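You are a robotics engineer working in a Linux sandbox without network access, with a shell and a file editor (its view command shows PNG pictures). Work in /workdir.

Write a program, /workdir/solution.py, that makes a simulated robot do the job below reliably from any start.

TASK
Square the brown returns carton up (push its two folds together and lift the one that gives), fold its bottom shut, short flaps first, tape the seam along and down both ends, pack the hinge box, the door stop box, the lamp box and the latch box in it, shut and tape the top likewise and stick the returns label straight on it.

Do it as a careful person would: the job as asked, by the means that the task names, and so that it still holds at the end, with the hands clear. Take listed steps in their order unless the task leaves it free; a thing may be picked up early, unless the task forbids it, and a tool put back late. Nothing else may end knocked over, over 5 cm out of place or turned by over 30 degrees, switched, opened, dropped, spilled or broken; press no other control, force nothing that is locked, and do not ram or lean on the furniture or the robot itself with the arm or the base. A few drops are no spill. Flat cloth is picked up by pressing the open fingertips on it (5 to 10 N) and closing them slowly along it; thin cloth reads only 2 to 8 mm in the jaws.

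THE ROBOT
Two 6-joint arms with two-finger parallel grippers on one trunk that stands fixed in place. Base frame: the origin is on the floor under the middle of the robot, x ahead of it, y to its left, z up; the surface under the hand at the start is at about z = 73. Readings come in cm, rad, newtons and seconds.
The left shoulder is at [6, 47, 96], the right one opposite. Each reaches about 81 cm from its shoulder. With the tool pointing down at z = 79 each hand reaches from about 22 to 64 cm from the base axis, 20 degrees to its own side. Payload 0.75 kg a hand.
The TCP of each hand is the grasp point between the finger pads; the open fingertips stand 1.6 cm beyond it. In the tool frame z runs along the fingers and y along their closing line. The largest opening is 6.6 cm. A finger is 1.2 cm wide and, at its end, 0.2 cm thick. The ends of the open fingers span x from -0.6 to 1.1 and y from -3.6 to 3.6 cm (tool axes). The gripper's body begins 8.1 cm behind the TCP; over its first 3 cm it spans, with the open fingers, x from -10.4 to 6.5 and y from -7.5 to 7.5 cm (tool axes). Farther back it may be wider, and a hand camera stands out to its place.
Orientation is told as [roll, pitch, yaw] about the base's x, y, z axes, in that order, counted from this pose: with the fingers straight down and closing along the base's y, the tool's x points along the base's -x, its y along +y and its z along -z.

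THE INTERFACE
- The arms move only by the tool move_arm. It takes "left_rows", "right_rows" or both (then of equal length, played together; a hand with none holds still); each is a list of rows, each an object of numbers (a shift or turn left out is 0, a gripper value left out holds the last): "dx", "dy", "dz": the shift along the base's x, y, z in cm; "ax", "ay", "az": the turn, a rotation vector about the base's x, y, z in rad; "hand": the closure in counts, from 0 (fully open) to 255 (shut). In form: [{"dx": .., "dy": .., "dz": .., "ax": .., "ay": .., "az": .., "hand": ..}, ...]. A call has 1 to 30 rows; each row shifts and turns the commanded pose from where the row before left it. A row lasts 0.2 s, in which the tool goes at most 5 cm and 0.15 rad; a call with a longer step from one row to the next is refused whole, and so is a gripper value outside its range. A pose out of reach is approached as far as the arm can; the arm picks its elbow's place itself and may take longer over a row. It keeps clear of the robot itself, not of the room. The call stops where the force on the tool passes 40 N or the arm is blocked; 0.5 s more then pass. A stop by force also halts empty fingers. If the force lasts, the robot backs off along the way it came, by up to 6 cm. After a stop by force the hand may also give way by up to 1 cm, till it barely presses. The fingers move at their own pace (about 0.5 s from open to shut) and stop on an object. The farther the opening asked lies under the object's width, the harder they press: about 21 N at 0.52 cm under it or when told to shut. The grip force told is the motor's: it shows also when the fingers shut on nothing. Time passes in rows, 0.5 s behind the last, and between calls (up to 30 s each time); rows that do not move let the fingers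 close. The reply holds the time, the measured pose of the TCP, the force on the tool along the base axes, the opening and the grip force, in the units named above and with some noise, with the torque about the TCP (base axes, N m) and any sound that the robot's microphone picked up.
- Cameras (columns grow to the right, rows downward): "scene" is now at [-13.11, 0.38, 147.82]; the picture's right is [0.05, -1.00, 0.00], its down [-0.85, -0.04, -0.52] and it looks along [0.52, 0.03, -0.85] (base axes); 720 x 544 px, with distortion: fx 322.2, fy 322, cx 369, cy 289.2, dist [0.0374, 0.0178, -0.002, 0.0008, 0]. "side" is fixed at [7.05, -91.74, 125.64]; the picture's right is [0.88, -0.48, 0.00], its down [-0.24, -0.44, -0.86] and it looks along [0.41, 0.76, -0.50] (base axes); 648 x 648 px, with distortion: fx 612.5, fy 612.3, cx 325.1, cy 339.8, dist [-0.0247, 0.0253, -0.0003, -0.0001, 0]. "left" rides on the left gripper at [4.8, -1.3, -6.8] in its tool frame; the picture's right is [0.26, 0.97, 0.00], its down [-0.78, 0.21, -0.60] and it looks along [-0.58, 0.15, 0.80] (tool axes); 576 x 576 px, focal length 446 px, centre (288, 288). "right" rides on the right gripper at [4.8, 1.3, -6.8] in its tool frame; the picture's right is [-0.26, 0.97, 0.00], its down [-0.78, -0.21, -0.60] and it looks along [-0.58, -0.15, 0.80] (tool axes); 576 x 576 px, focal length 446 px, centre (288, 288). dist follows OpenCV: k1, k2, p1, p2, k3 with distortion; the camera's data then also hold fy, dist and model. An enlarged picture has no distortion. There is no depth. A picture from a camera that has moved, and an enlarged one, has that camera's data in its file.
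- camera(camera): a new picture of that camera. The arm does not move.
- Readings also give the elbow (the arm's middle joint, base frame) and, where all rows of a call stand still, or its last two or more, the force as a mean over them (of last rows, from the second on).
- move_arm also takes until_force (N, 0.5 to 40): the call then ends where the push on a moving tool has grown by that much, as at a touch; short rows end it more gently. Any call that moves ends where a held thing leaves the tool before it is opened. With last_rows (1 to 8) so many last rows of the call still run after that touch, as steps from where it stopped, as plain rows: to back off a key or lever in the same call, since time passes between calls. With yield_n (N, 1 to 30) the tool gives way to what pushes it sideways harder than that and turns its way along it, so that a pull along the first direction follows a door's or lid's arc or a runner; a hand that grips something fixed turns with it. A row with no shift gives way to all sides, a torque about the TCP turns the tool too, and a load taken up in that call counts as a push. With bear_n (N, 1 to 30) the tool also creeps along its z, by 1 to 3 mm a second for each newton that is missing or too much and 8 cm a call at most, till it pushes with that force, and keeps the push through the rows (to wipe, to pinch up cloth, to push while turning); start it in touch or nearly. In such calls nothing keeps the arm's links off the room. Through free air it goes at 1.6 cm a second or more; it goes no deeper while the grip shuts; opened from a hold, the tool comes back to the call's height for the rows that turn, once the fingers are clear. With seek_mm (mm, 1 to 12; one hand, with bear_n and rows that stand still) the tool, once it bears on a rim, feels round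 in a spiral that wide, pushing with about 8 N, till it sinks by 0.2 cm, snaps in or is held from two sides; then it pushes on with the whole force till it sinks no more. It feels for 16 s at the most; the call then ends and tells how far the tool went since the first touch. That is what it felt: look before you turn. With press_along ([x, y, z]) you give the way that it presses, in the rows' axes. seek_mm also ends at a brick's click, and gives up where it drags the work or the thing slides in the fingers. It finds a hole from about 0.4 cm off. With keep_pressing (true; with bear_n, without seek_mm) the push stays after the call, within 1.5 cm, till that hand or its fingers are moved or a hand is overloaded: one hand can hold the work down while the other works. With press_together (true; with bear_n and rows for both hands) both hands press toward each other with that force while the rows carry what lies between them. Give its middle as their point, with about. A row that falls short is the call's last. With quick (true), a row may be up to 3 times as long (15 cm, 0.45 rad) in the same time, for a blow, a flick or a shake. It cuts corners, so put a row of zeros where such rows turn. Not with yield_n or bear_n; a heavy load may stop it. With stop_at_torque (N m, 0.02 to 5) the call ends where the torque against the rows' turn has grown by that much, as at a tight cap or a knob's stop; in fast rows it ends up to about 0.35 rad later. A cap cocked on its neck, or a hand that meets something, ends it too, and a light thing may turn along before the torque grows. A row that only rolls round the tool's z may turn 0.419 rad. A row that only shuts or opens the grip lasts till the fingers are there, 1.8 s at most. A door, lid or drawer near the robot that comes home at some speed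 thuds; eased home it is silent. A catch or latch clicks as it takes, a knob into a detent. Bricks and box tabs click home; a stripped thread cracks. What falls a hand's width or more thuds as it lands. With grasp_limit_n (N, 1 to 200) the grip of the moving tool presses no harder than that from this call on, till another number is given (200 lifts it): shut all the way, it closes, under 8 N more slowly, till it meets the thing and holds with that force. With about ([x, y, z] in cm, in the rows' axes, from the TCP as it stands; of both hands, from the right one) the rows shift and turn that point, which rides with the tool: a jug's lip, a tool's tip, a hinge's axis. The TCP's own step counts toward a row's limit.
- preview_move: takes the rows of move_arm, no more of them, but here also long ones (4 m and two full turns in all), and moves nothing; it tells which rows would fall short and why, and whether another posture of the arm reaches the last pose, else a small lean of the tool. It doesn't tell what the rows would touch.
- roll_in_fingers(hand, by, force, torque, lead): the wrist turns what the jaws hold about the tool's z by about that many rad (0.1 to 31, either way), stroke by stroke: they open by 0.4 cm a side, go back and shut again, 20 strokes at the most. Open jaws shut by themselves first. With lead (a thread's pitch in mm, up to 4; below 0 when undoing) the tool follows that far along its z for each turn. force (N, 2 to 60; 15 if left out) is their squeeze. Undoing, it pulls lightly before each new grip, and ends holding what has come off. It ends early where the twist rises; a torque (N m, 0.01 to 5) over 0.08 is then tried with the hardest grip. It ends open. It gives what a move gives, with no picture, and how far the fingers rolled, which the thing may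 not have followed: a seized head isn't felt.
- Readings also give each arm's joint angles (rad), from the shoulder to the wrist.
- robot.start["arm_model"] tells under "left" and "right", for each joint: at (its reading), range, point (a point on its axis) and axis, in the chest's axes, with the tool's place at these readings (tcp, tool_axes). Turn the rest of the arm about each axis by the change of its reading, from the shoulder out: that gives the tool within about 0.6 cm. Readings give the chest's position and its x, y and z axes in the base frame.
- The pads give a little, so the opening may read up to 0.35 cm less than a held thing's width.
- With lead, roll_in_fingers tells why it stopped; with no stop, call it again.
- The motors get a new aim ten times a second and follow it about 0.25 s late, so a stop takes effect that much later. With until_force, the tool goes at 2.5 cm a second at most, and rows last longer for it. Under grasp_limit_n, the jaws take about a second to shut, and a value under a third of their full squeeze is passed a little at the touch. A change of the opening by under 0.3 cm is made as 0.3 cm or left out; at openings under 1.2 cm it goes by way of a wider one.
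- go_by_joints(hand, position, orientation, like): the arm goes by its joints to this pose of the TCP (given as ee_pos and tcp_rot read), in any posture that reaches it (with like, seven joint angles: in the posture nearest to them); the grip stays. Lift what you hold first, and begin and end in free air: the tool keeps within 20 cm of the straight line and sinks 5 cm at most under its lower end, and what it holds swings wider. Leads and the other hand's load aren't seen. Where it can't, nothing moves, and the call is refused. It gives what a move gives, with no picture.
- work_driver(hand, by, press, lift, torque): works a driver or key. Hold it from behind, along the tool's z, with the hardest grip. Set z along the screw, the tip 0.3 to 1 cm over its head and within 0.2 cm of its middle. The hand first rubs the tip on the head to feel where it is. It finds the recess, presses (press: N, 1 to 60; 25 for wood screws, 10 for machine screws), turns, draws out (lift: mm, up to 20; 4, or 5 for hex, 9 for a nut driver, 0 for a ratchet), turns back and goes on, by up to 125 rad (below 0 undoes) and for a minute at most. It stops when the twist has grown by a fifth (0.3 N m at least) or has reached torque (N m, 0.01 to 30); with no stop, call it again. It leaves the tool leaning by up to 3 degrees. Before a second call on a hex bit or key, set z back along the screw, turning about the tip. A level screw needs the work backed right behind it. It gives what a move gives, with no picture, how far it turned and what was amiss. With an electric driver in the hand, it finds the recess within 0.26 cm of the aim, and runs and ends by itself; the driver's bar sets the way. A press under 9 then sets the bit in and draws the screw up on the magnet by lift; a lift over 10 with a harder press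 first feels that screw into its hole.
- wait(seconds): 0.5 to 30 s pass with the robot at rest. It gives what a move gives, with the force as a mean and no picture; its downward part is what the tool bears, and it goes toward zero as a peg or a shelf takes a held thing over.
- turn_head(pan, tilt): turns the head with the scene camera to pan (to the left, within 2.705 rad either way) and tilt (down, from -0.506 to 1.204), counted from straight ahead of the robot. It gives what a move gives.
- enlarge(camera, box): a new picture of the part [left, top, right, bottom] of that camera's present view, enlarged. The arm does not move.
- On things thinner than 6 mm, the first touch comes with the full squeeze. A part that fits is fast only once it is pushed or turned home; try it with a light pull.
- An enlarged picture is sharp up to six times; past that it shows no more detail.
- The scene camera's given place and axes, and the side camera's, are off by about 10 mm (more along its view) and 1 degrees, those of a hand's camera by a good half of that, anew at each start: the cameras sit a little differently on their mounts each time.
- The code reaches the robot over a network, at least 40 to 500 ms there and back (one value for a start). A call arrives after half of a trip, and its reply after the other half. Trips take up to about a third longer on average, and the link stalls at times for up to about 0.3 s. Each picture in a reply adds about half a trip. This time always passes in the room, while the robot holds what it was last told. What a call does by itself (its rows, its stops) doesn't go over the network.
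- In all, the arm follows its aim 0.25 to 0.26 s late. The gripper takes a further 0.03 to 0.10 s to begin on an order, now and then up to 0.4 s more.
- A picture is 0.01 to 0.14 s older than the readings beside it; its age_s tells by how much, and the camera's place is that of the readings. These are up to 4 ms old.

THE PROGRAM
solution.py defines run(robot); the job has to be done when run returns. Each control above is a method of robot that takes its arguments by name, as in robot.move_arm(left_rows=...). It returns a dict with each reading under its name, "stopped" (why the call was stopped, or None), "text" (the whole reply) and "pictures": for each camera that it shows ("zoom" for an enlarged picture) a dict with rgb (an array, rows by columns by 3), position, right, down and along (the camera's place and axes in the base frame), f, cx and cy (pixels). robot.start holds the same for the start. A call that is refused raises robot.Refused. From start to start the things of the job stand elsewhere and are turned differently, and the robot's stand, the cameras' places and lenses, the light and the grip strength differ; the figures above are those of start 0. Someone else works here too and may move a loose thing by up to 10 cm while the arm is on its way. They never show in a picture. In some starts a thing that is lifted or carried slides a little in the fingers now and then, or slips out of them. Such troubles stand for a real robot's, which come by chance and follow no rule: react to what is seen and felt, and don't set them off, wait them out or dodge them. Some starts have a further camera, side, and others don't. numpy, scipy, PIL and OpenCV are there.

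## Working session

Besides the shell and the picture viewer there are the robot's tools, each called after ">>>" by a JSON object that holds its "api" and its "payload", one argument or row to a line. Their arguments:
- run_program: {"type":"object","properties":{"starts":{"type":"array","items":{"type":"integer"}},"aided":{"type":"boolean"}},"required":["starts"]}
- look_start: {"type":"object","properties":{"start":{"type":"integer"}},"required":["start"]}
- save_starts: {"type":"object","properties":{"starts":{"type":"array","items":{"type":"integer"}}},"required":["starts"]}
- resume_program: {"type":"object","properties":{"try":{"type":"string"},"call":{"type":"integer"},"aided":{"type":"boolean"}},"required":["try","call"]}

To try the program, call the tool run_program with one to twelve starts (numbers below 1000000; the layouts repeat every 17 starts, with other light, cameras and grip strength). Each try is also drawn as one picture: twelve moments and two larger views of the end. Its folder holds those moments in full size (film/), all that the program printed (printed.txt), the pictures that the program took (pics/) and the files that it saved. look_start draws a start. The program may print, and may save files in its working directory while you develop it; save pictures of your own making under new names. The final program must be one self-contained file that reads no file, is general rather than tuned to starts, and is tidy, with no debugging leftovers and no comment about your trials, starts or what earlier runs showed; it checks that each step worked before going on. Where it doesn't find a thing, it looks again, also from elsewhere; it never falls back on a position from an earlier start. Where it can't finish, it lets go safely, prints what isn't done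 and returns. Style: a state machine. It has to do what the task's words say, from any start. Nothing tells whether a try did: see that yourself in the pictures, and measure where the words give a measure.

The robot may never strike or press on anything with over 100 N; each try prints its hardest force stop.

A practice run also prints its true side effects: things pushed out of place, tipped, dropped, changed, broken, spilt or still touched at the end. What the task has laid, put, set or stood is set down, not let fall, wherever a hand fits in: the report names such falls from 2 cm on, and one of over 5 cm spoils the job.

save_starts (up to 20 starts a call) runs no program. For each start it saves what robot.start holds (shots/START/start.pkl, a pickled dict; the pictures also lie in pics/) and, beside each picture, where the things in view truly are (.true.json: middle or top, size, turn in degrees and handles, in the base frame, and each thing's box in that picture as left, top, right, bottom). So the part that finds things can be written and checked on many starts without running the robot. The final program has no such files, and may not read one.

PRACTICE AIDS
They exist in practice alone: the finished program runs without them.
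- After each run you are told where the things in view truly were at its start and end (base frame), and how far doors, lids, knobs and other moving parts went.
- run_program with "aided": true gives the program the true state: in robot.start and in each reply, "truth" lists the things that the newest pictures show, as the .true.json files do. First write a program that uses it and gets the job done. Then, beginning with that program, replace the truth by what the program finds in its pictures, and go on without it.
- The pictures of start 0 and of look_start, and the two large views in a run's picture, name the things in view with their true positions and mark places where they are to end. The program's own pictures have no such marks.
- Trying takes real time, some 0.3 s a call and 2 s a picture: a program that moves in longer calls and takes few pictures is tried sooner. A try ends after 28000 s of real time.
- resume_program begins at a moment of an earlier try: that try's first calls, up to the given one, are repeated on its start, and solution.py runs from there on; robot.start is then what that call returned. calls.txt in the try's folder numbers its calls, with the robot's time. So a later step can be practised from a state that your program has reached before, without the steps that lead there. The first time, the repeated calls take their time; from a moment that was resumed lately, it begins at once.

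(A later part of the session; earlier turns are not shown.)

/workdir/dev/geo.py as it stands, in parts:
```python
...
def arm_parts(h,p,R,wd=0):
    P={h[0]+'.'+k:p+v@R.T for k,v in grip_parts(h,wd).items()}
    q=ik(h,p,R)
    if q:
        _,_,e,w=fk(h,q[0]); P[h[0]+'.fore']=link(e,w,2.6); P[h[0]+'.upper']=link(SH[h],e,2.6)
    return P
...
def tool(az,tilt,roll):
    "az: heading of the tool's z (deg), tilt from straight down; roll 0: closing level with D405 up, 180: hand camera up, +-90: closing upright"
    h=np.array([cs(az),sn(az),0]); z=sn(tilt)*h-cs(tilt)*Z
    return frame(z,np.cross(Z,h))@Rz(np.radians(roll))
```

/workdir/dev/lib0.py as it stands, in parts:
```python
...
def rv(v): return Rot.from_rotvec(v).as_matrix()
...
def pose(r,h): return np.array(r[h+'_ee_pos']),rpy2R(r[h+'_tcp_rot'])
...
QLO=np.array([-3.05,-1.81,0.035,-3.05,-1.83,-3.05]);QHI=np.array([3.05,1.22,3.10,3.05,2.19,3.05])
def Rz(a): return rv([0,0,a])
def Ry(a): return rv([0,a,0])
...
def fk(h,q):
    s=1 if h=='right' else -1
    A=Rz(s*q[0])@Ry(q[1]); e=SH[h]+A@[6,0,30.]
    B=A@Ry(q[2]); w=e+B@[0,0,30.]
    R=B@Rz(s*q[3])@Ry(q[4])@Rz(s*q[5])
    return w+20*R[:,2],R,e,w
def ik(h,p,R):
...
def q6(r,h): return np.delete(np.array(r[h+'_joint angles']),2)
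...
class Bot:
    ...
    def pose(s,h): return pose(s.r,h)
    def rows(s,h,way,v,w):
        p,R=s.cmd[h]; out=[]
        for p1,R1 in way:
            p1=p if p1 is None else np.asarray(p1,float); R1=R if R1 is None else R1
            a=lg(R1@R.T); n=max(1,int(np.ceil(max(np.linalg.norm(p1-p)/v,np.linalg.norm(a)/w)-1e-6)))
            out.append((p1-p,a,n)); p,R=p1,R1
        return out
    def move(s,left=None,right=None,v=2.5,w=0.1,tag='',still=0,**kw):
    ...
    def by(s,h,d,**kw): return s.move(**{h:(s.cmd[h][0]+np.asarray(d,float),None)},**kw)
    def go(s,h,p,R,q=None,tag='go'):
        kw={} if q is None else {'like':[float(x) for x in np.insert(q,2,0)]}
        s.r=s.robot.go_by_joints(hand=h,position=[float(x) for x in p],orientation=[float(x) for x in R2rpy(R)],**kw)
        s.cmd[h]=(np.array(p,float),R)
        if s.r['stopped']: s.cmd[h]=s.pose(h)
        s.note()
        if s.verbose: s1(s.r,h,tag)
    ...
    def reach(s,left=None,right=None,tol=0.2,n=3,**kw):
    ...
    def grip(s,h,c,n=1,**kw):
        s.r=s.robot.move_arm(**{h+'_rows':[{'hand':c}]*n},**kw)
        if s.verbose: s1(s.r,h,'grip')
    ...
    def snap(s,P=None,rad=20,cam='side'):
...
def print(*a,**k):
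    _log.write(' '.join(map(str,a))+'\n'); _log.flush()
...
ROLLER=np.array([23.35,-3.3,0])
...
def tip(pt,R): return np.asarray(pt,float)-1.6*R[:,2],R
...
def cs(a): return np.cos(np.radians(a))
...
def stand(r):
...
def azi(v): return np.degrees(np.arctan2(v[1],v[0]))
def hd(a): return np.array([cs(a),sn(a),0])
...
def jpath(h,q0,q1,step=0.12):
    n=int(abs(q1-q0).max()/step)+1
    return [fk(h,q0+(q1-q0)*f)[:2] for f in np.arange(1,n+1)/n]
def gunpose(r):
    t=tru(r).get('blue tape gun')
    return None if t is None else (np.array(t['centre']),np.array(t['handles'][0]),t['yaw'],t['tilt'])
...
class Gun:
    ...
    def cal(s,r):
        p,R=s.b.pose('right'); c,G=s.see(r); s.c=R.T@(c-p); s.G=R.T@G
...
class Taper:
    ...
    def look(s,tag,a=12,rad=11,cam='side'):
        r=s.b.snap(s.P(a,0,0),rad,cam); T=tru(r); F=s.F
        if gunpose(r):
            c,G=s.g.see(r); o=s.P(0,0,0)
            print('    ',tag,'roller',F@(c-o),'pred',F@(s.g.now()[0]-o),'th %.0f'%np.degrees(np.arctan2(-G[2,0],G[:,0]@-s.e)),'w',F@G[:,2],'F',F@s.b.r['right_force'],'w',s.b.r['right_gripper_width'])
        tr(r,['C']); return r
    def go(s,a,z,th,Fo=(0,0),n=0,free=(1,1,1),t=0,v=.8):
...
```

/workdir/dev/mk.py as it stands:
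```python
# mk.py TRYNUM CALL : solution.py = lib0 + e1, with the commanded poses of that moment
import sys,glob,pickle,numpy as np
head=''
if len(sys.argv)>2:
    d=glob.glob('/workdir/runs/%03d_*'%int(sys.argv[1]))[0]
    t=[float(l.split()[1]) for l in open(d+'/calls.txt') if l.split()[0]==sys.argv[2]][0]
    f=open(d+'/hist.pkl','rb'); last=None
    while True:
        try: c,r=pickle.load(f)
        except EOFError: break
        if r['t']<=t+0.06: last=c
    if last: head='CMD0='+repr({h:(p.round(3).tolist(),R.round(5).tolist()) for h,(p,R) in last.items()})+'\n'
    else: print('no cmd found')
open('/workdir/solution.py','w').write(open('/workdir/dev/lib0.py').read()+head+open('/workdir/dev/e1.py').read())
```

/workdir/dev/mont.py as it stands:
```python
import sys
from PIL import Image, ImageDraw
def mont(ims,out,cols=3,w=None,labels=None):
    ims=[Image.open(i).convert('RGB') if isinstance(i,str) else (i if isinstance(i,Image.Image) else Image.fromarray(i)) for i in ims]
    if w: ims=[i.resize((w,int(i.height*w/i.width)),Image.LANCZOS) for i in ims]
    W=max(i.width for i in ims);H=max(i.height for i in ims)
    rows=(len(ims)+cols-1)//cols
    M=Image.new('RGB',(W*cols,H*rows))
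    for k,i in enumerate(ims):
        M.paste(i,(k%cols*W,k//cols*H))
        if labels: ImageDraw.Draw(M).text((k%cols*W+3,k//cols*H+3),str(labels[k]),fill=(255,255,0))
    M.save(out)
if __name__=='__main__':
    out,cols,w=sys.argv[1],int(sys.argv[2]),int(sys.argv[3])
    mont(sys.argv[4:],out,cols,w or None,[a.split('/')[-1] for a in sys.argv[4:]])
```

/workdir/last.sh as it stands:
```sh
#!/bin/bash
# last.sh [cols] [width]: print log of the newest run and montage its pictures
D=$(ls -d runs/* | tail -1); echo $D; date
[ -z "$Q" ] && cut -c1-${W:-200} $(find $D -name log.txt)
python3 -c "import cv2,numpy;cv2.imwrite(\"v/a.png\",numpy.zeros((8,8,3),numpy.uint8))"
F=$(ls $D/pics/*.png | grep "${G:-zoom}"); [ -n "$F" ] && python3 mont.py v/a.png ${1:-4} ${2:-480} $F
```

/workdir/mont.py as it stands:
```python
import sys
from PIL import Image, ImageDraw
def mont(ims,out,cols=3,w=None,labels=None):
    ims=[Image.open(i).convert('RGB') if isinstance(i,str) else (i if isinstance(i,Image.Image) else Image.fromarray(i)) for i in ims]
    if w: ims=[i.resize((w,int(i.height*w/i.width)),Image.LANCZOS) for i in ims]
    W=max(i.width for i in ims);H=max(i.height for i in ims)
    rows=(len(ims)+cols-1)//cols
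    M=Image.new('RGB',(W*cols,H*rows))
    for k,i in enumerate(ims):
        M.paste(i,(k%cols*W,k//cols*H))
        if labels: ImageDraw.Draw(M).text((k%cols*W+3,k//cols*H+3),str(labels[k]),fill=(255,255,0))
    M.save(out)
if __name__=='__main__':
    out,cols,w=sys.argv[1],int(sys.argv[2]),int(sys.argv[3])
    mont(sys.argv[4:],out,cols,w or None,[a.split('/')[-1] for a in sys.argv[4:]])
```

View /workdir/v/a.png

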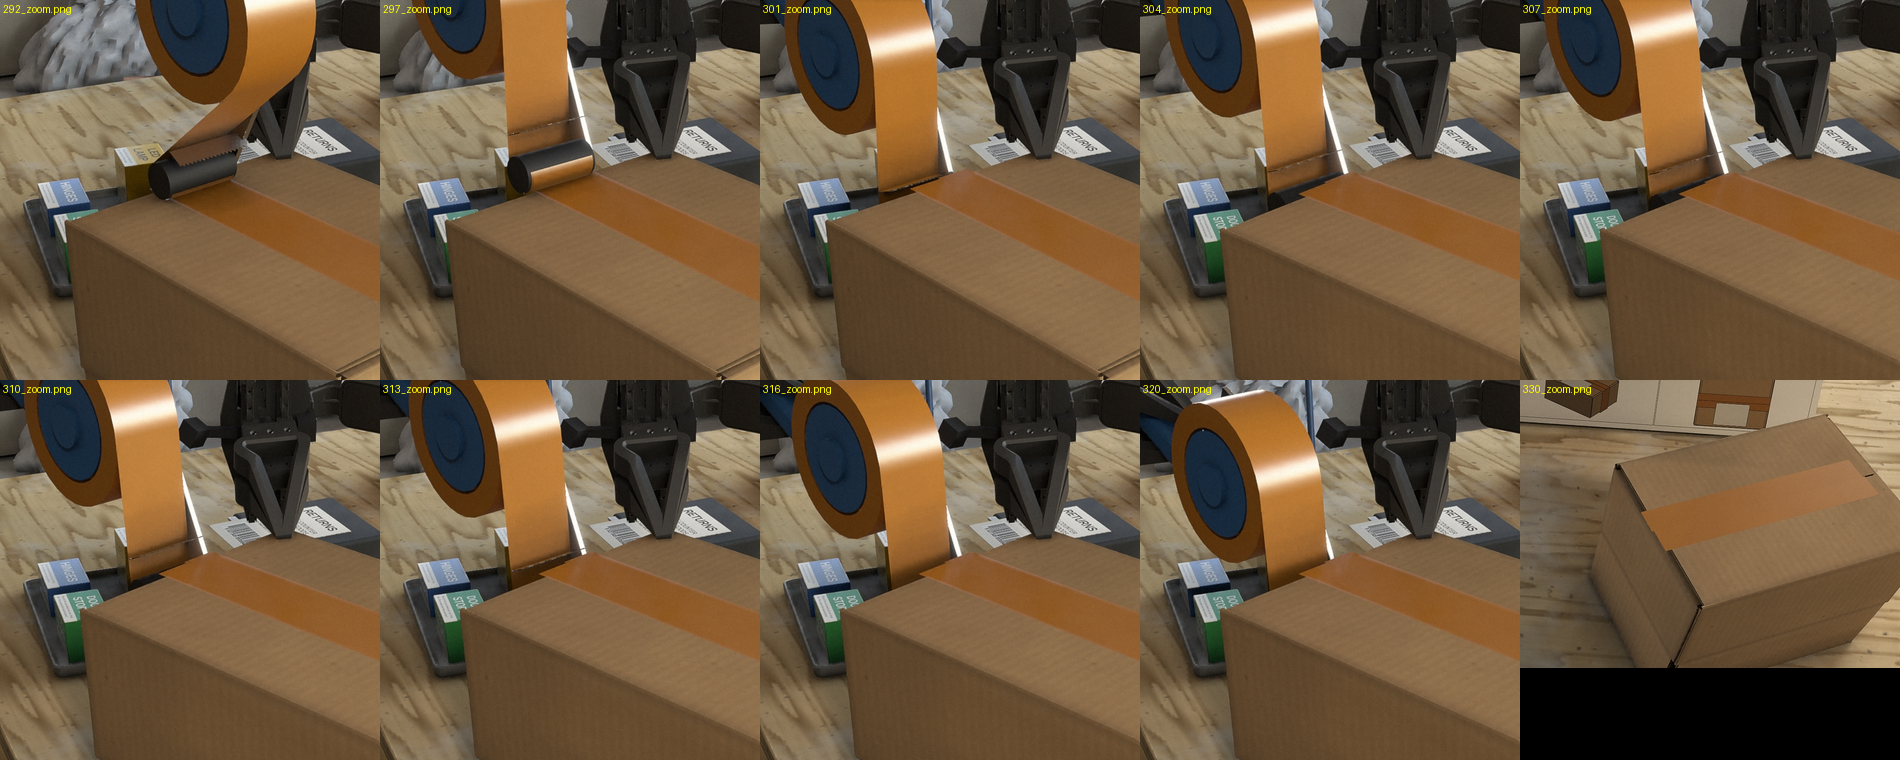

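```bash
cd /workdir; grep -v '!' runs/054_start14/log.txt | cut -c1-130; ls runs/054_start14/pics | tail -30 | tr '\n' ' '; python3 - <<'E'
import json,glob
f=sorted(glob.glob('/workdir/runs/054_start14/pics/*true.json'))
print(len(f))
E
```

```text
     top roller [-10.68   0.11   1.35] pred [-11.31   0.1    1.47] th 101 w [-0.03 -1.    0.  ] F [ 5.74 -1.74  4.6 ] w 2.18
   T Bb:90 Bw:89 C:[27.6, -27.6, 86.6] y-73.0 t90 z[81.6, 91.7]  Fb:90 Ft:5 Lb:90 Lt:-1 Lw:91 Rb:90
     air roller [-12.44  -0.49   1.16] pred [-13.26  -0.37   0.55] th 152 w [-0.   -1.    0.03] F [ 3.54 -1.07 -0.4 ] w 2.18
   T Bb:90 Bw:89 C:[27.6, -27.6, 86.6] y-73.0 t90 z[81.6, 91.7]  Fb:90 Ft:4 Lb:90 Lt:-1 Lw:91 Rb:90
     beside roller [-14.19  -0.24  -3.27] pred [-13.94  -0.31  -2.84] th 149 w [-0.   -1.    0.02] F [ 2.99 -0.48 -1.5 ] w 2.18
   T Bb:90 Bw:89 C:[27.6, -27.6, 86.6] y-73.0 t90 z[81.6, 91.7]  Fb:90 Ft:3 Lb:90 Lt:-1 Lw:91 Rb:90
     press roller [-12.91  -0.28  -1.4 ] pred [-12.94  -0.12  -1.34] th 153 w [-0. -1. -0.] F [10.48 -4.73 -4.7 ] w 2.18
   T Bb:90 Bw:89 C:[29.2, -28.8, 86.6] y-68.0 t90 z[81.6, 91.7]  Fb:90 Ft:2 Lb:90 Lt:-1 Lw:91 Rb:90
     press roller [-13.14  -0.16  -1.73] pred [-12.9   -0.05  -1.5 ] th 154 w [ 0. -1.  0.] F [ 5.61 -3.57 -3.1 ] w 2.18
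   T Bb:90 Bw:89 C:[29.2, -28.8, 86.6] y-68.0 t90 z[81.6, 91.7]  Fb:90 Ft:2 Lb:90 Lt:-1 Lw:91 Rb:90
     press roller [-13.1   -0.13  -2.13] pred [-12.88  -0.05  -1.83] th 154 w [ 0. -1.  0.] F [-7.49  1.84 -4.1 ] w 2.18
   T Bb:90 Bw:89 C:[29.2, -28.8, 86.6] y-68.0 t90 z[81.6, 91.7]  Fb:90 Ft:2 Lb:90 Lt:-1 Lw:91 Rb:90
     w2 roller [-13.06  -0.02  -2.85] pred [-12.88   0.06  -2.64] th 154 w [-0. -1. -0.] F [-5.08  0.49 -4.8 ] w 2.18
   T Bb:90 Bw:89 C:[29.2, -28.8, 86.6] y-68.0 t90 z[81.6, 91.7]  Fb:90 Ft:2 Lb:90 Lt:-1 Lw:91 Rb:90
     w2 roller [-13.05   0.13  -4.33] pred [-12.9    0.07  -4.14] th 154 w [ 0. -1.  0.] F [ 7.17 -2.9  -4.7 ] w 2.18
   T Bb:90 Bw:89 C:[29.2, -28.8, 86.6] y-68.0 t90 z[81.6, 91.7]  Fb:90 Ft:2 Lb:90 Lt:-1 Lw:91 Rb:90
     w2 roller [-12.99  -0.21  -5.95] pred [-12.88  -0.11  -5.78] th 154 w [-0. -1. -0.] F [ 0.93 -0.38 -6.1 ] w 2.18
   T Bb:90 Bw:89 C:[29.2, -28.8, 86.6] y-68.0 t90 z[81.6, 91.7]  Fb:90 Ft:2 Lb:90 Lt:-1 Lw:91 Rb:90
 t=291.0 l p[39.96, -11.74, 96.82] r[-1.073, 0.045, -0.288] F[-0.4, 0.8, -4.8] T[-0.14, -0.08, 0.01] w0.0 g26.2 
 t=293.8 l p[39.71, 12.89, 102.01] r[-1.098, 0.031, -0.288] F[8.2, -4.2, -0.6] T[-0.04, 0.06, 0.17] w0.0 g25.6 
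     away roller [15.19 -0.33 13.65] pred [15.54 -0.53 13.05] th 83 w [ 0.03 -1.   -0.03] F [-2.55 -3.62 -9.3 ] w 2.18
   T C:[29.2, -28.8, 86.6] y-68.0 t90 z[81.6, 91.7]  Fb:90 Lb:90 Lt:-1 Lw:91 Rb:90 Rw:91
283_side.json 283_side.png 284_scene.json 284_scene.png 291_side.json 291_side.png 292_zoom.json 292_zoom.png 297_zoom.json 297_zoom.png 301_zoom.json 301_zoom.png 304_zoom.json 304_zoom.png 307_zoom.json 307_zoom.png 310_zoom.json 310_zoom.png 313_zoom.json 313_zoom.png 316_zoom.json 316_zoom.png 320_zoom.json 320_zoom.png 329_scene.json 329_scene.png 330_zoom.json 330_zoom.png 0
```

```bash
cd /workdir; cat > dev/e1.py <<'E'
def run(robot):
    b=Bot(robot); t=Taper(b); h='right'
    b.by('left',[0,0,-1.5],v=.5)
    t.go(-14,-2,153,n=2); t.g.cal(t.look('beside',-10,12))
    for s in(-13.6,-13.2,-12.8,-12.4,-12):
        t.go(s,-2,153,v=.3); t.look('press',-10,12)
    for z in(-3.5,-5):
        t.go(-12,z,153); t.look('w2',-10,12)
    t.go(-15.5,-5,145); t.go(-15,0,135); t.go(-14,6,120); t.go(-5,14,100,v=2);  t.go(15,12,80,v=2); b.by('left',[0,0,8]); b.by('left',[0,25,3]); t.look('away',-8,14,'scene')
E
sed -n '253,262p' runs/054_start14/calls.txt; python3 dev/mk.py 54 254
```

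```text
253 269.4 s move_arm
254 269.5 s enlarge
255 270.3 s move_arm
256 271.1 s move_arm
257 271.1 s enlarge
258 272.1 s move_arm
259 273.1 s move_arm
260 273.1 s enlarge
261 274.3 s move_arm
262 275.1 s move_arm
```

```bash
cd /workdir; python3 dev/mk.py 54 256
```

```text
(no output)
```

>>> {"api": "resume_program", "payload": {
  "try": "054_start14",
  "call": 256,
  "aided": true
}}

```text
start 14: the program ran to its end; ended at 301 s after 31 calls; force stops 0; side effects: returns gun is still touched; picture: runs/055_start14/film.png
truly, at the start (base frame, cm): brown returns carton middle [42.0, -11.8, 73.2], turned -90.0 degrees; hinge box middle [32.9, 24.1, 74.9], turned -95.0 degrees; brown returns carton inside top [37.5, -11.8, 81.8], turned -90.0 degrees; door stop box middle [31.9, 13.9, 75.4], turned -95.0 degrees; lamp box middle [40.7, 23.3, 76.3], turned -95.0 degrees; latch box middle [39.9, 13.1, 75.1], turned -95.0 degrees; returns label middle [51.9, 15.7, 80.5], turned -90.0 degrees; brown returns carton left bottom flap middle [33.0, -8.3, 73.9], turned to 0.0 degrees (shut 90.0, open 0.0); brown returns carton front bottom flap middle [32.6, -11.8, 73.2], turned to 0.0 degrees (shut 90.0, open 0.0); brown returns carton left wall middle [42.0, -8.3, 73.9], turned to 2.0 degrees (shut 90.0, open 0.0); brown returns carton back bottom flap middle [32.6, -28.8, 74.2], turned to 0.0 degrees (shut 90.0, open 0.0); brown returns carton back wall middle [42.0, -28.8, 74.2], turned to 178.0 degrees (shut 90.0, open 0.0); brown returns carton left top flap middle [51.0, -8.3, 73.9], turned to 0.0 degrees (shut 90.0, open 0.0); brown returns carton front top flap middle [51.4, -11.8, 73.2], turned to 0.0 degrees (shut 90.0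, open 0.0); brown returns carton right bottom flap middle [33.0, -32.3, 73.5], turned to -0.0 degrees (shut 90.0, open 0.0); spares tray middle [36.4, 18.5, 73.6], turned -95.0 degrees
truly, at the end (base frame, cm): brown returns carton middle [29.5, -29.0, 86.6], turned -66.0 degrees; hinge box middle [32.9, 24.1, 74.9], turned -95.0 degrees; brown returns carton inside top [37.4, -25.5, 91.1], turned -66.0 degrees; door stop box middle [31.9, 13.9, 75.4], turned -95.0 degrees; lamp box middle [40.7, 23.3, 76.3], turned -95.0 degrees; latch box middle [39.9, 13.1, 75.1], turned -95.0 degrees; returns label middle [51.9, 15.7, 80.5], turned -90.0 degrees; blue tape gun middle [44.4, -43.9, 124.3], turned 104.0 degrees; label feeder middle [54.5, 15.7, 76.7], turned -90.0 degrees; spares tray middle [36.4, 18.5, 73.6], turned -95.0 degrees; brown returns carton left wall middle [32.5, -14.3, 86.6], turned to 90.7 degrees (shut 90.0, open 0.0); brown returns carton left bottom flap middle [34.3, -18.2, 91.3], turned to 90.0 degrees (shut 90.0, open 0.0); brown returns carton left top flap middle [32.4, -14.2, 77.7], turned to -1.0 degrees (shut 90.0, open 0.0); brown returns carton back bottom flap middle [41.3, -23.6, 91.7], turned to 90.2 degrees (shut 90.0, open 0.0); brown returns carton back wall middle [45.3, -21.8, 86.6], turned to 89.3 degrees (shut 90.0, open 0.0); brown returns carton right bottom flap middle [40.5, -32.7, 91.3], turned to 90.0 degrees (shut 90.0, open 0.0)
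truly, parts that move: brown returns carton left bottom flap turns from 90 (shut) to 0 (open) degrees: 0 at the start, 0 to 90 on the way, 90 at the end; brown returns carton front bottom flap turns from 90 (shut) to 0 (open) degrees: 0 at the start, 0 to 90.3 on the way, 90.2 at the end; brown returns carton left wall turns from 90 (shut) to 0 (open) degrees: 2 at the start, 2 to 90.7 on the way, 90.7 at the end; brown returns carton back bottom flap turns from 90 (shut) to 0 (open) degrees: 0 at the start, 0 to 90.3 on the way, 90.2 at the end; brown returns carton back wall turns from 90 (shut) to 0 (open) degrees: 178 at the start, 89.3 to 178 on the way, 89.3 at the end; brown returns carton left top flap turns from 90 (shut) to 0 (open) degrees: 0 at the start, -1 to 0 on the way, -1 at the end; brown returns carton front top flap turns from 90 (shut) to 0 (open) degrees: 0 at the start, 0 to 5.5 on the way, 1.5 at the end; brown returns carton right bottom flap turns from 90 (shut) to 0 (open) degrees: -0 at the start, -0 to 90 on the way, 90 at the end
```

```bash
cd /workdir; W=140 ./last.sh 5 380
```

```text
runs/055_start14
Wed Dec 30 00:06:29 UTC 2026
 t=272.4 l p[39.99, -11.92, 92.07] r[-1.129, 0.002, -0.283] F[4.7, -2.4, 11.1] T[0.0, 0.19, -0.13] w0.0 g26.0 
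     beside roller [-14.09  -0.11  -2.13] pred [-14.1   -0.04  -2.19] th 153 w [-0. -1.  0.] F [-15.6    8.07  -4.3 ] w 2.18
   T Bb:90 Bw:89 C:[29.2, -28.9, 86.6] y-68.0 t90 z[81.6, 91.7]  Fb:90 Ft:2 Lb:90 Lt:-1 Lw:91 Rb:90 Rw:91
     press roller [-13.82   0.02  -2.18] pred [-13.75   0.01  -2.07] th 153 w [ 0. -1. -0.] F [-13.89   6.71  -4.7 ] w 2.18
   T Bb:90 Bw:89 C:[29.2, -28.9, 86.6] y-68.0 t90 z[81.6, 91.7]  Fb:90 Ft:2 Lb:90 Lt:-1 Lw:91 Rb:90 Rw:91
     press roller [-13.6    0.02  -2.11] pred [-13.68   0.    -2.11] th 152 w [ 0.02 -1.    0.  ] F [-7.6   3.35 -6.5 ] w 2.18
   T Bb:90 Bw:89 C:[29.2, -28.9, 86.6] y-68.0 t90 z[81.6, 91.7]  Fb:90 Ft:2 Lb:90 Lt:-1 Lw:91 Rb:90 Rw:91
     press roller [-13.74  -0.07  -2.3 ] pred [-13.57  -0.08  -2.02] th 151 w [ 0.02 -1.   -0.  ] F [-17.58   6.94  -4.7 ] w 2.18
   T Bb:90 Bw:89 C:[29.2, -28.9, 86.6] y-68.0 t90 z[81.6, 91.7]  Fb:90 Ft:2 Lb:90 Lt:-1 Lw:91 Rb:90 Rw:91
    ! -12.4 -2 153 ['heard: rip']
     press roller [-13.48  -0.13  -2.27] pred [-13.34  -0.2   -2.03] th 151 w [ 0.03 -1.    0.  ] F [-18.49   7.1   -4.4 ] w 2.18
   T Bb:90 Bw:89 C:[29.5, -29.1, 86.6] y-67.0 t90 z[81.6, 91.7]  Fb:90 Ft:2 Lb:90 Lt:-1 Lw:91 Rb:90 Rw:91
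     press roller [-13.46  -0.37  -2.53] pred [-13.13  -0.28  -2.09] th 150 w [ 0.02 -1.   -0.  ] F [-17.97   7.31  -4.1 ] w 2.21
   T Bb:90 Bw:89 C:[29.5, -29.2, 86.6] y-67.0 t90 z[81.6, 91.7]  Fb:90 Ft:2 Lb:90 Lt:-1 Lw:91 Rb:90 Rw:91
     w2 roller [-13.39  -0.37  -3.6 ] pred [-13.12  -0.37  -3.24] th 150 w [ 0.03 -1.    0.  ] F [-14.28   4.71  -3.1 ] w 2.21
   T Bb:90 Bw:89 C:[29.5, -29.2, 86.6] y-67.0 t90 z[81.6, 91.7]  Fb:90 Ft:2 Lb:90 Lt:-1 Lw:91 Rb:90 Rw:91
    ! -12 -5 153 ['heard: rip']
     w2 roller [-13.55  -0.27  -4.93] pred [-13.14  -0.32  -4.41] th 149 w [ 0.03 -1.   -0.02] F [-9.28  2.43 -2.6 ] w 2.21
   T Bb:90 Bw:89 C:[29.5, -29.2, 86.6] y-67.0 t90 z[81.6, 91.7]  Fb:90 Ft:2 Lb:90 Lt:-1 Lw:91 Rb:90 Rw:91
    ! -14 6 120 ['heard: snap']
 t=298.0 l p[39.75, -11.57, 95.44] r[-1.075, 0.045, -0.286] F[-0.5, 0.9, -4.3] T[-0.06, -0.07, 0.0] w0.0 g25.9 
 t=300.7 l p[40.03, 13.0, 100.38] r[-1.098, 0.033, -0.288] F[7.3, -3.3, -0.5] T[0.0, 0.04, 0.15] w0.0 g25.9 
     away roller [11.33 -0.17 20.19] pred [11.9  -0.64 19.51] th 75 w [ 0.05 -1.   -0.05] F [ -4.55  -3.42 -11.  ] w 2.18
   T Bb:90 Bw:89 C:[29.5, -29.0, 86.6] y-66.0 t90 z[81.6, 91.7]  Lb:90 Lt:-1 Lw:91 Rb:90
```

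View /workdir/v/a.png

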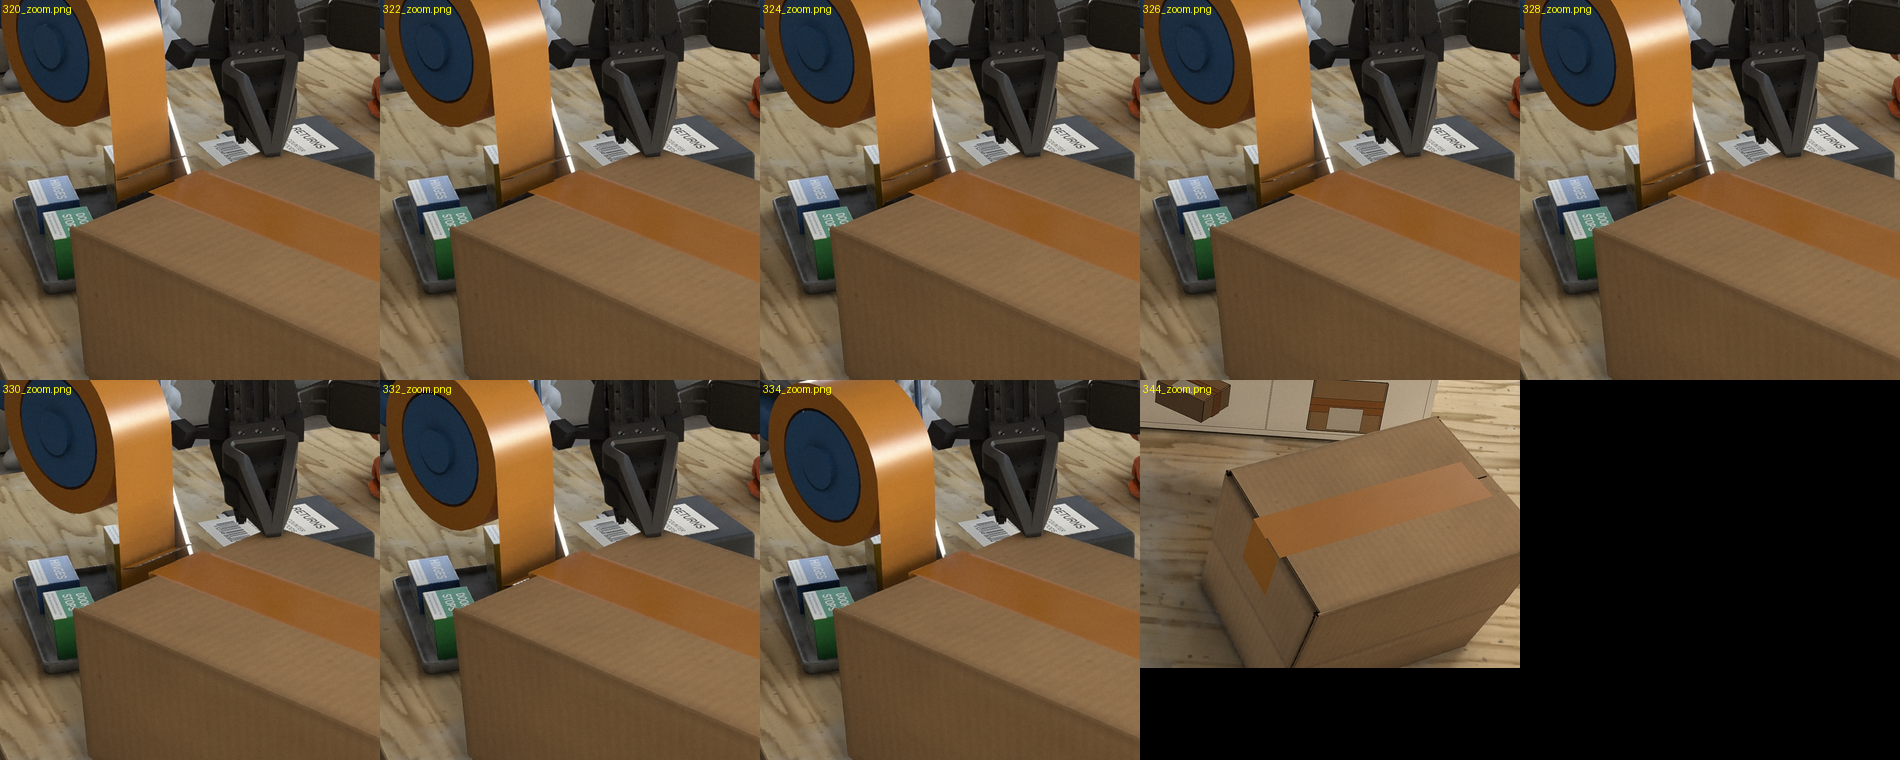

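```bash
cd /workdir
cat > dev/p5.py <<'E'
from geo import *
def hand(h,c,e,roll,beta,gap=12.1):
    d=e if h=='left' else -e
    R0=tool(azi(d),90,0); R=rv(np.radians(roll)*e)@R0
    return R
def pose_(h,c,e,roll,beta):
    d=e if h=='left' else -e
    R=hand(h,c,e,roll,0)@Ry(np.radians(beta))
    return tip(c-12.1*d,R)
def trace(h,q,poses):
    Q=[q]; p,R=fk(h,q)[:2]
    for p1,R1 in poses:
        s=ik(h,p1,R1)
        if not s: return None
        q1=min(s,key=lambda x:abs(x-q).max())
        if abs(q1-q).max()>.9: return None
        q=q1; Q.append(q)
    return np.array(Q)
if __name__=='__main__':
  for Cc,az in(((40,-23),-58),((40,-23),-68),((37.4,-25.5),-66)):
    e=hd(az)
    for h in('left','right'):
      for r0,r1 in((-180,0),(180,0),(-155,25),(155,-25),(0,180),(0,-180),(25,-155),(-25,155),(-135,45),(135,-45)):
        W=[]
        for f in np.linspace(0,1,25):
            r=r0+(r1-r0)*f; z=85.4+(79.4-85.4)*f+7*np.sin(np.pi*f)
            W.append(pose_(h,np.array([*Cc,z]),e,r,22*cs(r)))
        out=[]
        for q in ik(h,*W[0]):
            Q=trace(h,q,W[1:])
            if Q is not None: out.append((round(float(min((Q-QLO).min(),(QHI-Q).min())),2),round(float(abs(Q[:,4]).min()),2),Q[0],Q[-1]))
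        low=[round(float(min(v[:,2].min() for v in arm_parts(h,*w,6.6).values())),1) for w in (W[0],W[12],W[-1])]
        if out: print(Cc,az,h,r0,r1,low,max(out,key=lambda x:x[0]))
E
python3 dev/p5.py
```

```text
(40, -23) -58 left -180 0 [79.7, 81.9, 76.9] (0.23, 0.41, array([ 1.19,  0.73,  1.61,  0.43, -0.41,  2.82]), array([ 1.19,  0.88,  1.57,  0.34, -0.52, -0.23]))
(40, -23) -58 left -155 25 [78.8, 82.0, 75.7] (0.3, 0.43, array([ 1.26,  0.77,  1.59,  0.74, -0.58,  2.15]), array([ 1.26,  0.92,  1.54,  0.65, -0.66, -0.87]))
(40, -23) -58 left 155 -25 [78.8, 82.0, 76.7] (0.32, 0.46, array([ 1.13,  0.75,  1.64, -0.08, -0.5 , -2.63]), array([ 1.13,  0.9 ,  1.6 , -0.06, -0.61,  0.5 ]))
(40, -23) -58 left 0 -180 [82.9, 81.9, 73.7] (0.14, 0.4, array([ 1.19,  0.73,  1.61,  0.43, -0.41, -0.33]), array([ 1.19,  0.88,  1.57,  0.34, -0.52,  2.91]))
(40, -23) -58 left 25 -155 [81.7, 82.0, 72.8] (0.3, 0.36, array([ 1.26,  0.77,  1.59,  0.74, -0.58, -0.99]), array([ 1.26,  0.92,  1.54,  0.65, -0.66,  2.27]))
(40, -23) -58 left -25 155 [82.7, 82.0, 72.8] (0.32, 0.37, array([ 1.13,  0.75,  1.64, -0.08, -0.5 ,  0.51]), array([ 1.13,  0.9 ,  1.6 , -0.06, -0.61, -2.64]))
(40, -23) -58 left -135 45 [78.5, 83.9, 73.9] (0.24, 0.38, array([ 1.28,  0.83,  1.58,  0.7 , -0.76,  1.89]), array([ 1.28,  0.98,  1.52,  0.64, -0.83, -1.17]))
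(40, -23) -58 left 135 -45 [78.5, 83.9, 73.9] (0.26, 0.41, array([ 1.11,  0.8 ,  1.66, -0.15, -0.7 , -2.24]), array([ 1.11,  0.96,  1.6 , -0.14, -0.79,  0.88]))
(40, -23) -58 right -180 0 [79.7, 81.9, 76.9] (0.05, 1.73, array([-0.06,  0.86,  1.33,  0.88,  1.79,  0.75]), array([-0.06,  1.  ,  1.29,  0.87,  1.73, -2.47]))
(40, -23) -58 right -155 25 [78.8, 82.0, 75.7] (0.04, 1.67, array([-0.11,  0.83,  1.46,  0.99,  1.72,  0.27]), array([-0.11,  0.97,  1.41,  0.98,  1.67, -2.96]))
(40, -23) -58 right 0 -180 [82.9, 81.9, 73.7] (0.03, 1.69, array([-0.06,  0.86,  1.33,  0.88,  1.79, -2.4 ]), array([-0.06,  1.  ,  1.29,  0.87,  1.73,  0.67]))
(40, -23) -58 right 25 -155 [81.7, 82.0, 72.8] (0.04, 1.67, array([-0.11,  0.83,  1.46,  0.99,  1.72, -2.88]), array([-0.11,  0.97,  1.41,  0.98,  1.67,  0.19]))
(40, -23) -68 left 180 0 [79.7, 81.9, 76.9] (0.12, 0.4, array([ 1.07,  0.72,  1.62, -0.28, -0.4 , -2.93]), array([ 1.07,  0.87,  1.58, -0.22, -0.51,  0.15]))
(40, -23) -68 left -155 25 [78.8, 82.0, 75.7] (0.32, 0.44, array([ 1.14,  0.75,  1.64,  0.2 , -0.51,  2.54]), array([ 1.14,  0.9 ,  1.6 ,  0.17, -0.61, -0.57]))
(40, -23) -68 left 155 -25 [78.8, 82.0, 76.7] (0.31, 0.43, array([ 1.  ,  0.76,  1.61, -0.63, -0.56, -2.23]), array([ 1.  ,  0.91,  1.56, -0.55, -0.64,  0.81]))
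(40, -23) -68 left 0 180 [82.9, 81.9, 73.7] (0.06, 0.39, array([ 1.07,  0.72,  1.62, -0.28, -0.4 ,  0.21]), array([ 1.07,  0.87,  1.58, -0.22, -0.51, -2.99]))
(40, -23) -68 left 25 -155 [81.7, 82.0, 72.8] (0.32, 0.36, array([ 1.14,  0.75,  1.64,  0.2 , -0.51, -0.61]), array([ 1.14,  0.9 ,  1.6 ,  0.17, -0.61,  2.57]))
(40, -23) -68 left -25 155 [82.7, 82.0, 72.8] (0.31, 0.35, array([ 1.  ,  0.76,  1.61, -0.63, -0.56,  0.91]), array([ 1.  ,  0.91,  1.56, -0.55, -0.64, -2.33]))
(40, -23) -68 left -135 45 [78.5, 83.9, 73.9] (0.26, 0.39, array([ 1.16,  0.8 ,  1.65,  0.26, -0.7 ,  2.17]), array([ 1.16,  0.96,  1.59,  0.23, -0.8 , -0.93]))
(40, -23) -68 left 135 -45 [78.5, 83.9, 73.9] (0.24, 0.38, array([ 0.98,  0.82,  1.61, -0.6 , -0.74, -1.95]), array([ 0.98,  0.98,  1.54, -0.55, -0.82,  1.12]))
(40, -23) -68 right -180 0 [79.7, 81.9, 76.9] (0.2, 1.58, array([-0.13,  0.74,  1.59,  0.95,  1.64,  0.69]), array([-0.13,  0.88,  1.55,  0.94,  1.58, -2.54]))
(40, -23) -68 right -155 25 [78.8, 82.0, 75.7] (0.0, 1.53, array([-0.17,  0.71,  1.71,  1.07,  1.58,  0.19]), array([-0.17,  0.87,  1.67,  1.07,  1.53, -3.05]))
(40, -23) -68 right 0 -180 [82.9, 81.9, 73.7] (0.19, 1.55, array([-0.13,  0.74,  1.59,  0.95,  1.64, -2.45]), array([-0.13,  0.88,  1.55,  0.94,  1.58,  0.6 ]))
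(40, -23) -68 right 25 -155 [81.7, 82.0, 72.8] (0.1, 1.53, array([-0.17,  0.71,  1.71,  1.07,  1.58, -2.95]), array([-0.17,  0.87,  1.67,  1.07,  1.53,  0.09]))
(37.4, -25.5) -66 left -155 25 [78.8, 82.0, 75.7] (0.29, 0.4, array([ 1.24,  0.78,  1.57,  0.48, -0.5 ,  2.33]), array([ 1.24,  0.93,  1.52,  0.41, -0.6 , -0.73]))
(37.4, -25.5) -66 left 155 -25 [78.8, 82.0, 76.7] (0.29, 0.4, array([ 1.1 ,  0.78,  1.57, -0.41, -0.5 , -2.38]), array([ 1.1 ,  0.93,  1.53, -0.35, -0.59,  0.69]))
(37.4, -25.5) -66 left 25 -155 [81.7, 82.0, 72.8] (0.29, 0.32, array([ 1.24,  0.78,  1.57,  0.48, -0.5 , -0.81]), array([ 1.24,  0.93,  1.52,  0.41, -0.6 ,  2.41]))
(37.4, -25.5) -66 left -25 155 [82.7, 82.0, 72.8] (0.29, 0.32, array([ 1.1 ,  0.78,  1.57, -0.41, -0.5 ,  0.76]), array([ 1.1 ,  0.93,  1.53, -0.35, -0.59, -2.45]))
(37.4, -25.5) -66 left -135 45 [78.5, 83.9, 73.9] (0.23, 0.35, array([ 1.26,  0.83,  1.57,  0.47, -0.69,  2.02]), array([ 1.26,  0.99,  1.51,  0.43, -0.77, -1.06]))
(37.4, -25.5) -66 left 135 -45 [78.5, 83.9, 73.9] (0.23, 0.35, array([ 1.08,  0.83,  1.58, -0.42, -0.69, -2.06]), array([ 1.08,  0.99,  1.52, -0.38, -0.77,  1.03]))
(37.4, -25.5) -66 right -180 0 [79.7, 81.9, 76.9] (0.18, 1.6, array([-0.17,  0.71,  1.65,  0.88,  1.67,  0.62]), array([-0.17,  0.86,  1.62,  0.88,  1.6 , -2.6 ]))
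(37.4, -25.5) -66 right 0 -180 [82.9, 81.9, 73.7] (0.16, 1.58, array([-0.17,  0.71,  1.65,  0.88,  1.67, -2.52]), array([-0.17,  0.86,  1.62,  0.88,  1.6 ,  0.54]))
(37.4, -25.5) -66 right 25 -155 [81.7, 82.0, 72.8] (0.04, 1.55, array([-0.22,  0.69,  1.76,  1.  ,  1.61, -3.01]), array([-0.22,  0.85,  1.72,  1.  ,  1.55,  0.04]))
```

```bash
cd /workdir; cat > dev/e1.py <<'E'
def endpose(h,c,e,roll,beta,gap=12.17):
    d=e if h=='left' else -e
    R=rv(np.radians(roll)*e)@tool(azi(d),90,0)@Ry(np.radians(beta))
    return tip(c-gap*d,R)
def jgo(b,h,goal,pick=None):
    q0=q6(b.r,h); Q=ik(h,*goal); q1=min(Q,key=pick or (lambda q:abs(q-q0).sum())); print('jgo',h,q0,q1)
    b.move(**{h:jpath(h,q0,q1,.2)},v=3,w=.14)
def run(robot):
    b=Bot(robot); h='right'; g=Gun(b); r=b.snap(); g.cal(r)
    G=Rz(np.radians(11)); o=np.array([34.5,-60.5,75.9]); c=o+G@ROLLER
    q0=q6(b.r,h); q1=[q for q in ik(h,*g.tool(c+22*Z,G)) if q[4]>0][0]; qm=q1.copy(); qm[5]=q0[5]
    b.move(right=jpath(h,q0,qm,.2)+jpath(h,qm,q1,.25),v=2,w=.13)
    p,R=b.pose(h); b.cmd[h]=(p,R)
    off=np.zeros(3)
    for z in(10,4,2):
        r=b.snap(o+8*X,20); g.cal(r); print(gunpose(r))
        p,R=g.tool(c+z*Z,G); p1,R1=b.pose(h); pc,Rc=b.cmd[h]
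        b.move(right=(pc+p-p1,R@R1.T@Rc),v=1.5,tag='down')
    for i in range(4):
        b.by(h,[0,0,-.7],v=.4,tag='set'); r=b.snap(o+8*X,20); print(gunpose(r))
    b.grip(h,0,4); r=b.snap(o+8*X,20); print(gunpose(r))
    b.by(h,-12*b.cmd[h][1][:,2]); b.by(h,[0,0,12]); r=b.snap(o+8*X,20); print(gunpose(r))
    r=robot.camera(camera='scene'); L,A,R_,B,th,e,m=stand(r); c=(L+R_)/2+85.4*Z
    b.grip('left',0)
    R0={'left':-165,'right':-180}
    for h in R0:
        jgo(b,h,endpose(h,c+14*Z,e,R0[h],-22,18)); b.cmd[h]=b.pose(h)
    b.move(**{h:endpose(h,c,e,R0[h],-22,16) for h in R0})
    b.reach(**{h:endpose(h,c,e,R0[h],-22,13.5) for h in R0}); b.snap(c,24); b.snap(c,24,'scene')
E
tail -3 runs/055_start14/calls.txt
```

```text
285 300.7 s move_arm
286 300.8 s camera
287 300.9 s enlarge
```

```bash
cd /workdir; sed -i 's/    q0=q6(b.r,h); q1=\[q for q in ik(h,\*g.tool(c+22/    b.cmd[h]=b.pose(h); q0=q6(b.r,h); q1=[q for q in ik(h,*g.tool(c+22/; s/^    p,R=b.pose(h); b.cmd\[h\]=(p,R)$//; s/; b.cmd\[h\]=b.pose(h)$//' dev/e1.py; python3 dev/mk.py 55 285
```

```text
(no output)
```

>>> {"api": "resume_program", "payload": {
  "try": "055_start14",
  "call": 285,
  "aided": true
}}

```text
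start 14: the program ran to its end; ended at 341 s after 35 calls; force stops 0; side effects: none; picture: runs/056_start14/film.png
truly, at the start (base frame, cm): brown returns carton middle [42.0, -11.8, 73.2], turned -90.0 degrees; hinge box middle [32.9, 24.1, 74.9], turned -95.0 degrees; brown returns carton inside top [37.5, -11.8, 81.8], turned -90.0 degrees; door stop box middle [31.9, 13.9, 75.4], turned -95.0 degrees; lamp box middle [40.7, 23.3, 76.3], turned -95.0 degrees; latch box middle [39.9, 13.1, 75.1], turned -95.0 degrees; returns label middle [51.9, 15.7, 80.5], turned -90.0 degrees; brown returns carton left bottom flap middle [33.0, -8.3, 73.9], turned to 0.0 degrees (shut 90.0, open 0.0); brown returns carton front bottom flap middle [32.6, -11.8, 73.2], turned to 0.0 degrees (shut 90.0, open 0.0); brown returns carton left wall middle [42.0, -8.3, 73.9], turned to 2.0 degrees (shut 90.0, open 0.0); brown returns carton back bottom flap middle [32.6, -28.8, 74.2], turned to 0.0 degrees (shut 90.0, open 0.0); brown returns carton back wall middle [42.0, -28.8, 74.2], turned to 178.0 degrees (shut 90.0, open 0.0); brown returns carton left top flap middle [51.0, -8.3, 73.9], turned to 0.0 degrees (shut 90.0, open 0.0); brown returns carton front top flap middle [51.4, -11.8, 73.2], turned to 0.0 degrees (shut 90.0, open 0.0); brown returns carton right bottom flap middle [33.0, -32.3, 73.5], turned to -0.0 degrees (shut 90.0, open 0.0); spares tray middle [36.4, 18.5, 73.6], turned -95.0 degrees
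truly, at the end (base frame, cm): brown returns carton middle [29.5, -29.0, 86.6], turned -66.0 degrees; hinge box middle [32.9, 24.1, 74.9], turned -95.0 degrees; brown returns carton inside top [37.4, -25.5, 91.1], turned -66.0 degrees; door stop box middle [31.9, 13.9, 75.4], turned -95.0 degrees; lamp box middle [40.7, 23.3, 76.3], turned -95.0 degrees; returns label middle [51.9, 15.7, 80.5], turned -90.0 degrees; brown returns carton left wall middle [32.5, -14.3, 86.6], turned to 90.7 degrees (shut 90.0, open 0.0); brown returns carton right wall middle [42.3, -36.6, 86.6], turned to 90.7 degrees (shut 90.0, open 0.0); brown returns carton left bottom flap middle [34.3, -18.2, 91.3], turned to 90.0 degrees (shut 90.0, open 0.0); brown returns carton right bottom flap middle [40.5, -32.7, 91.3], turned to 90.0 degrees (shut 90.0, open 0.0); brown returns carton right top flap middle [42.2, -36.5, 77.7], turned to 0.9 degrees (shut 90.0, open 0.0); brown returns carton left top flap middle [32.4, -14.2, 77.7], turned to -1.0 degrees (shut 90.0, open 0.0); brown returns carton back bottom flap middle [41.3, -23.6, 91.7], turned to 90.2 degrees (shut 90.0, open 0.0); brown returns carton front bottom flap middle [33.4, -27.3, 91.7], turned to 90.2 degrees (shut 90.0, open 0.0); brown returns carton back wall middle [45.3, -21.8, 86.6], turned to 89.3 degrees (shut 90.0, open 0.0); brown returns carton front top flap middle [29.6, -29.0, 77.3], turned to 1.5 degrees (shut 90.0, open 0.0)
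truly, parts that move: brown returns carton left bottom flap turns from 90 (shut) to 0 (open) degrees: 0 at the start, 0 to 90 on the way, 90 at the end; brown returns carton front bottom flap turns from 90 (shut) to 0 (open) degrees: 0 at the start, 0 to 90.2 on the way, 90.2 at the end; brown returns carton left wall turns from 90 (shut) to 0 (open) degrees: 2 at the start, 2 to 90.7 on the way, 90.7 at the end; brown returns carton back bottom flap turns from 90 (shut) to 0 (open) degrees: 0 at the start, 0 to 90.3 on the way, 90.2 at the end; brown returns carton back wall turns from 90 (shut) to 0 (open) degrees: 178 at the start, 89.3 to 178 on the way, 89.3 at the end; brown returns carton left top flap turns from 90 (shut) to 0 (open) degrees: 0 at the start, -1 to 0 on the way, -1 at the end; brown returns carton front top flap turns from 90 (shut) to 0 (open) degrees: 0 at the start, 0 to 1.6 on the way, 1.5 at the end; brown returns carton right bottom flap turns from 90 (shut) to 0 (open) degrees: -0 at the start, -0 to 90 on the way, 90 at the end
```

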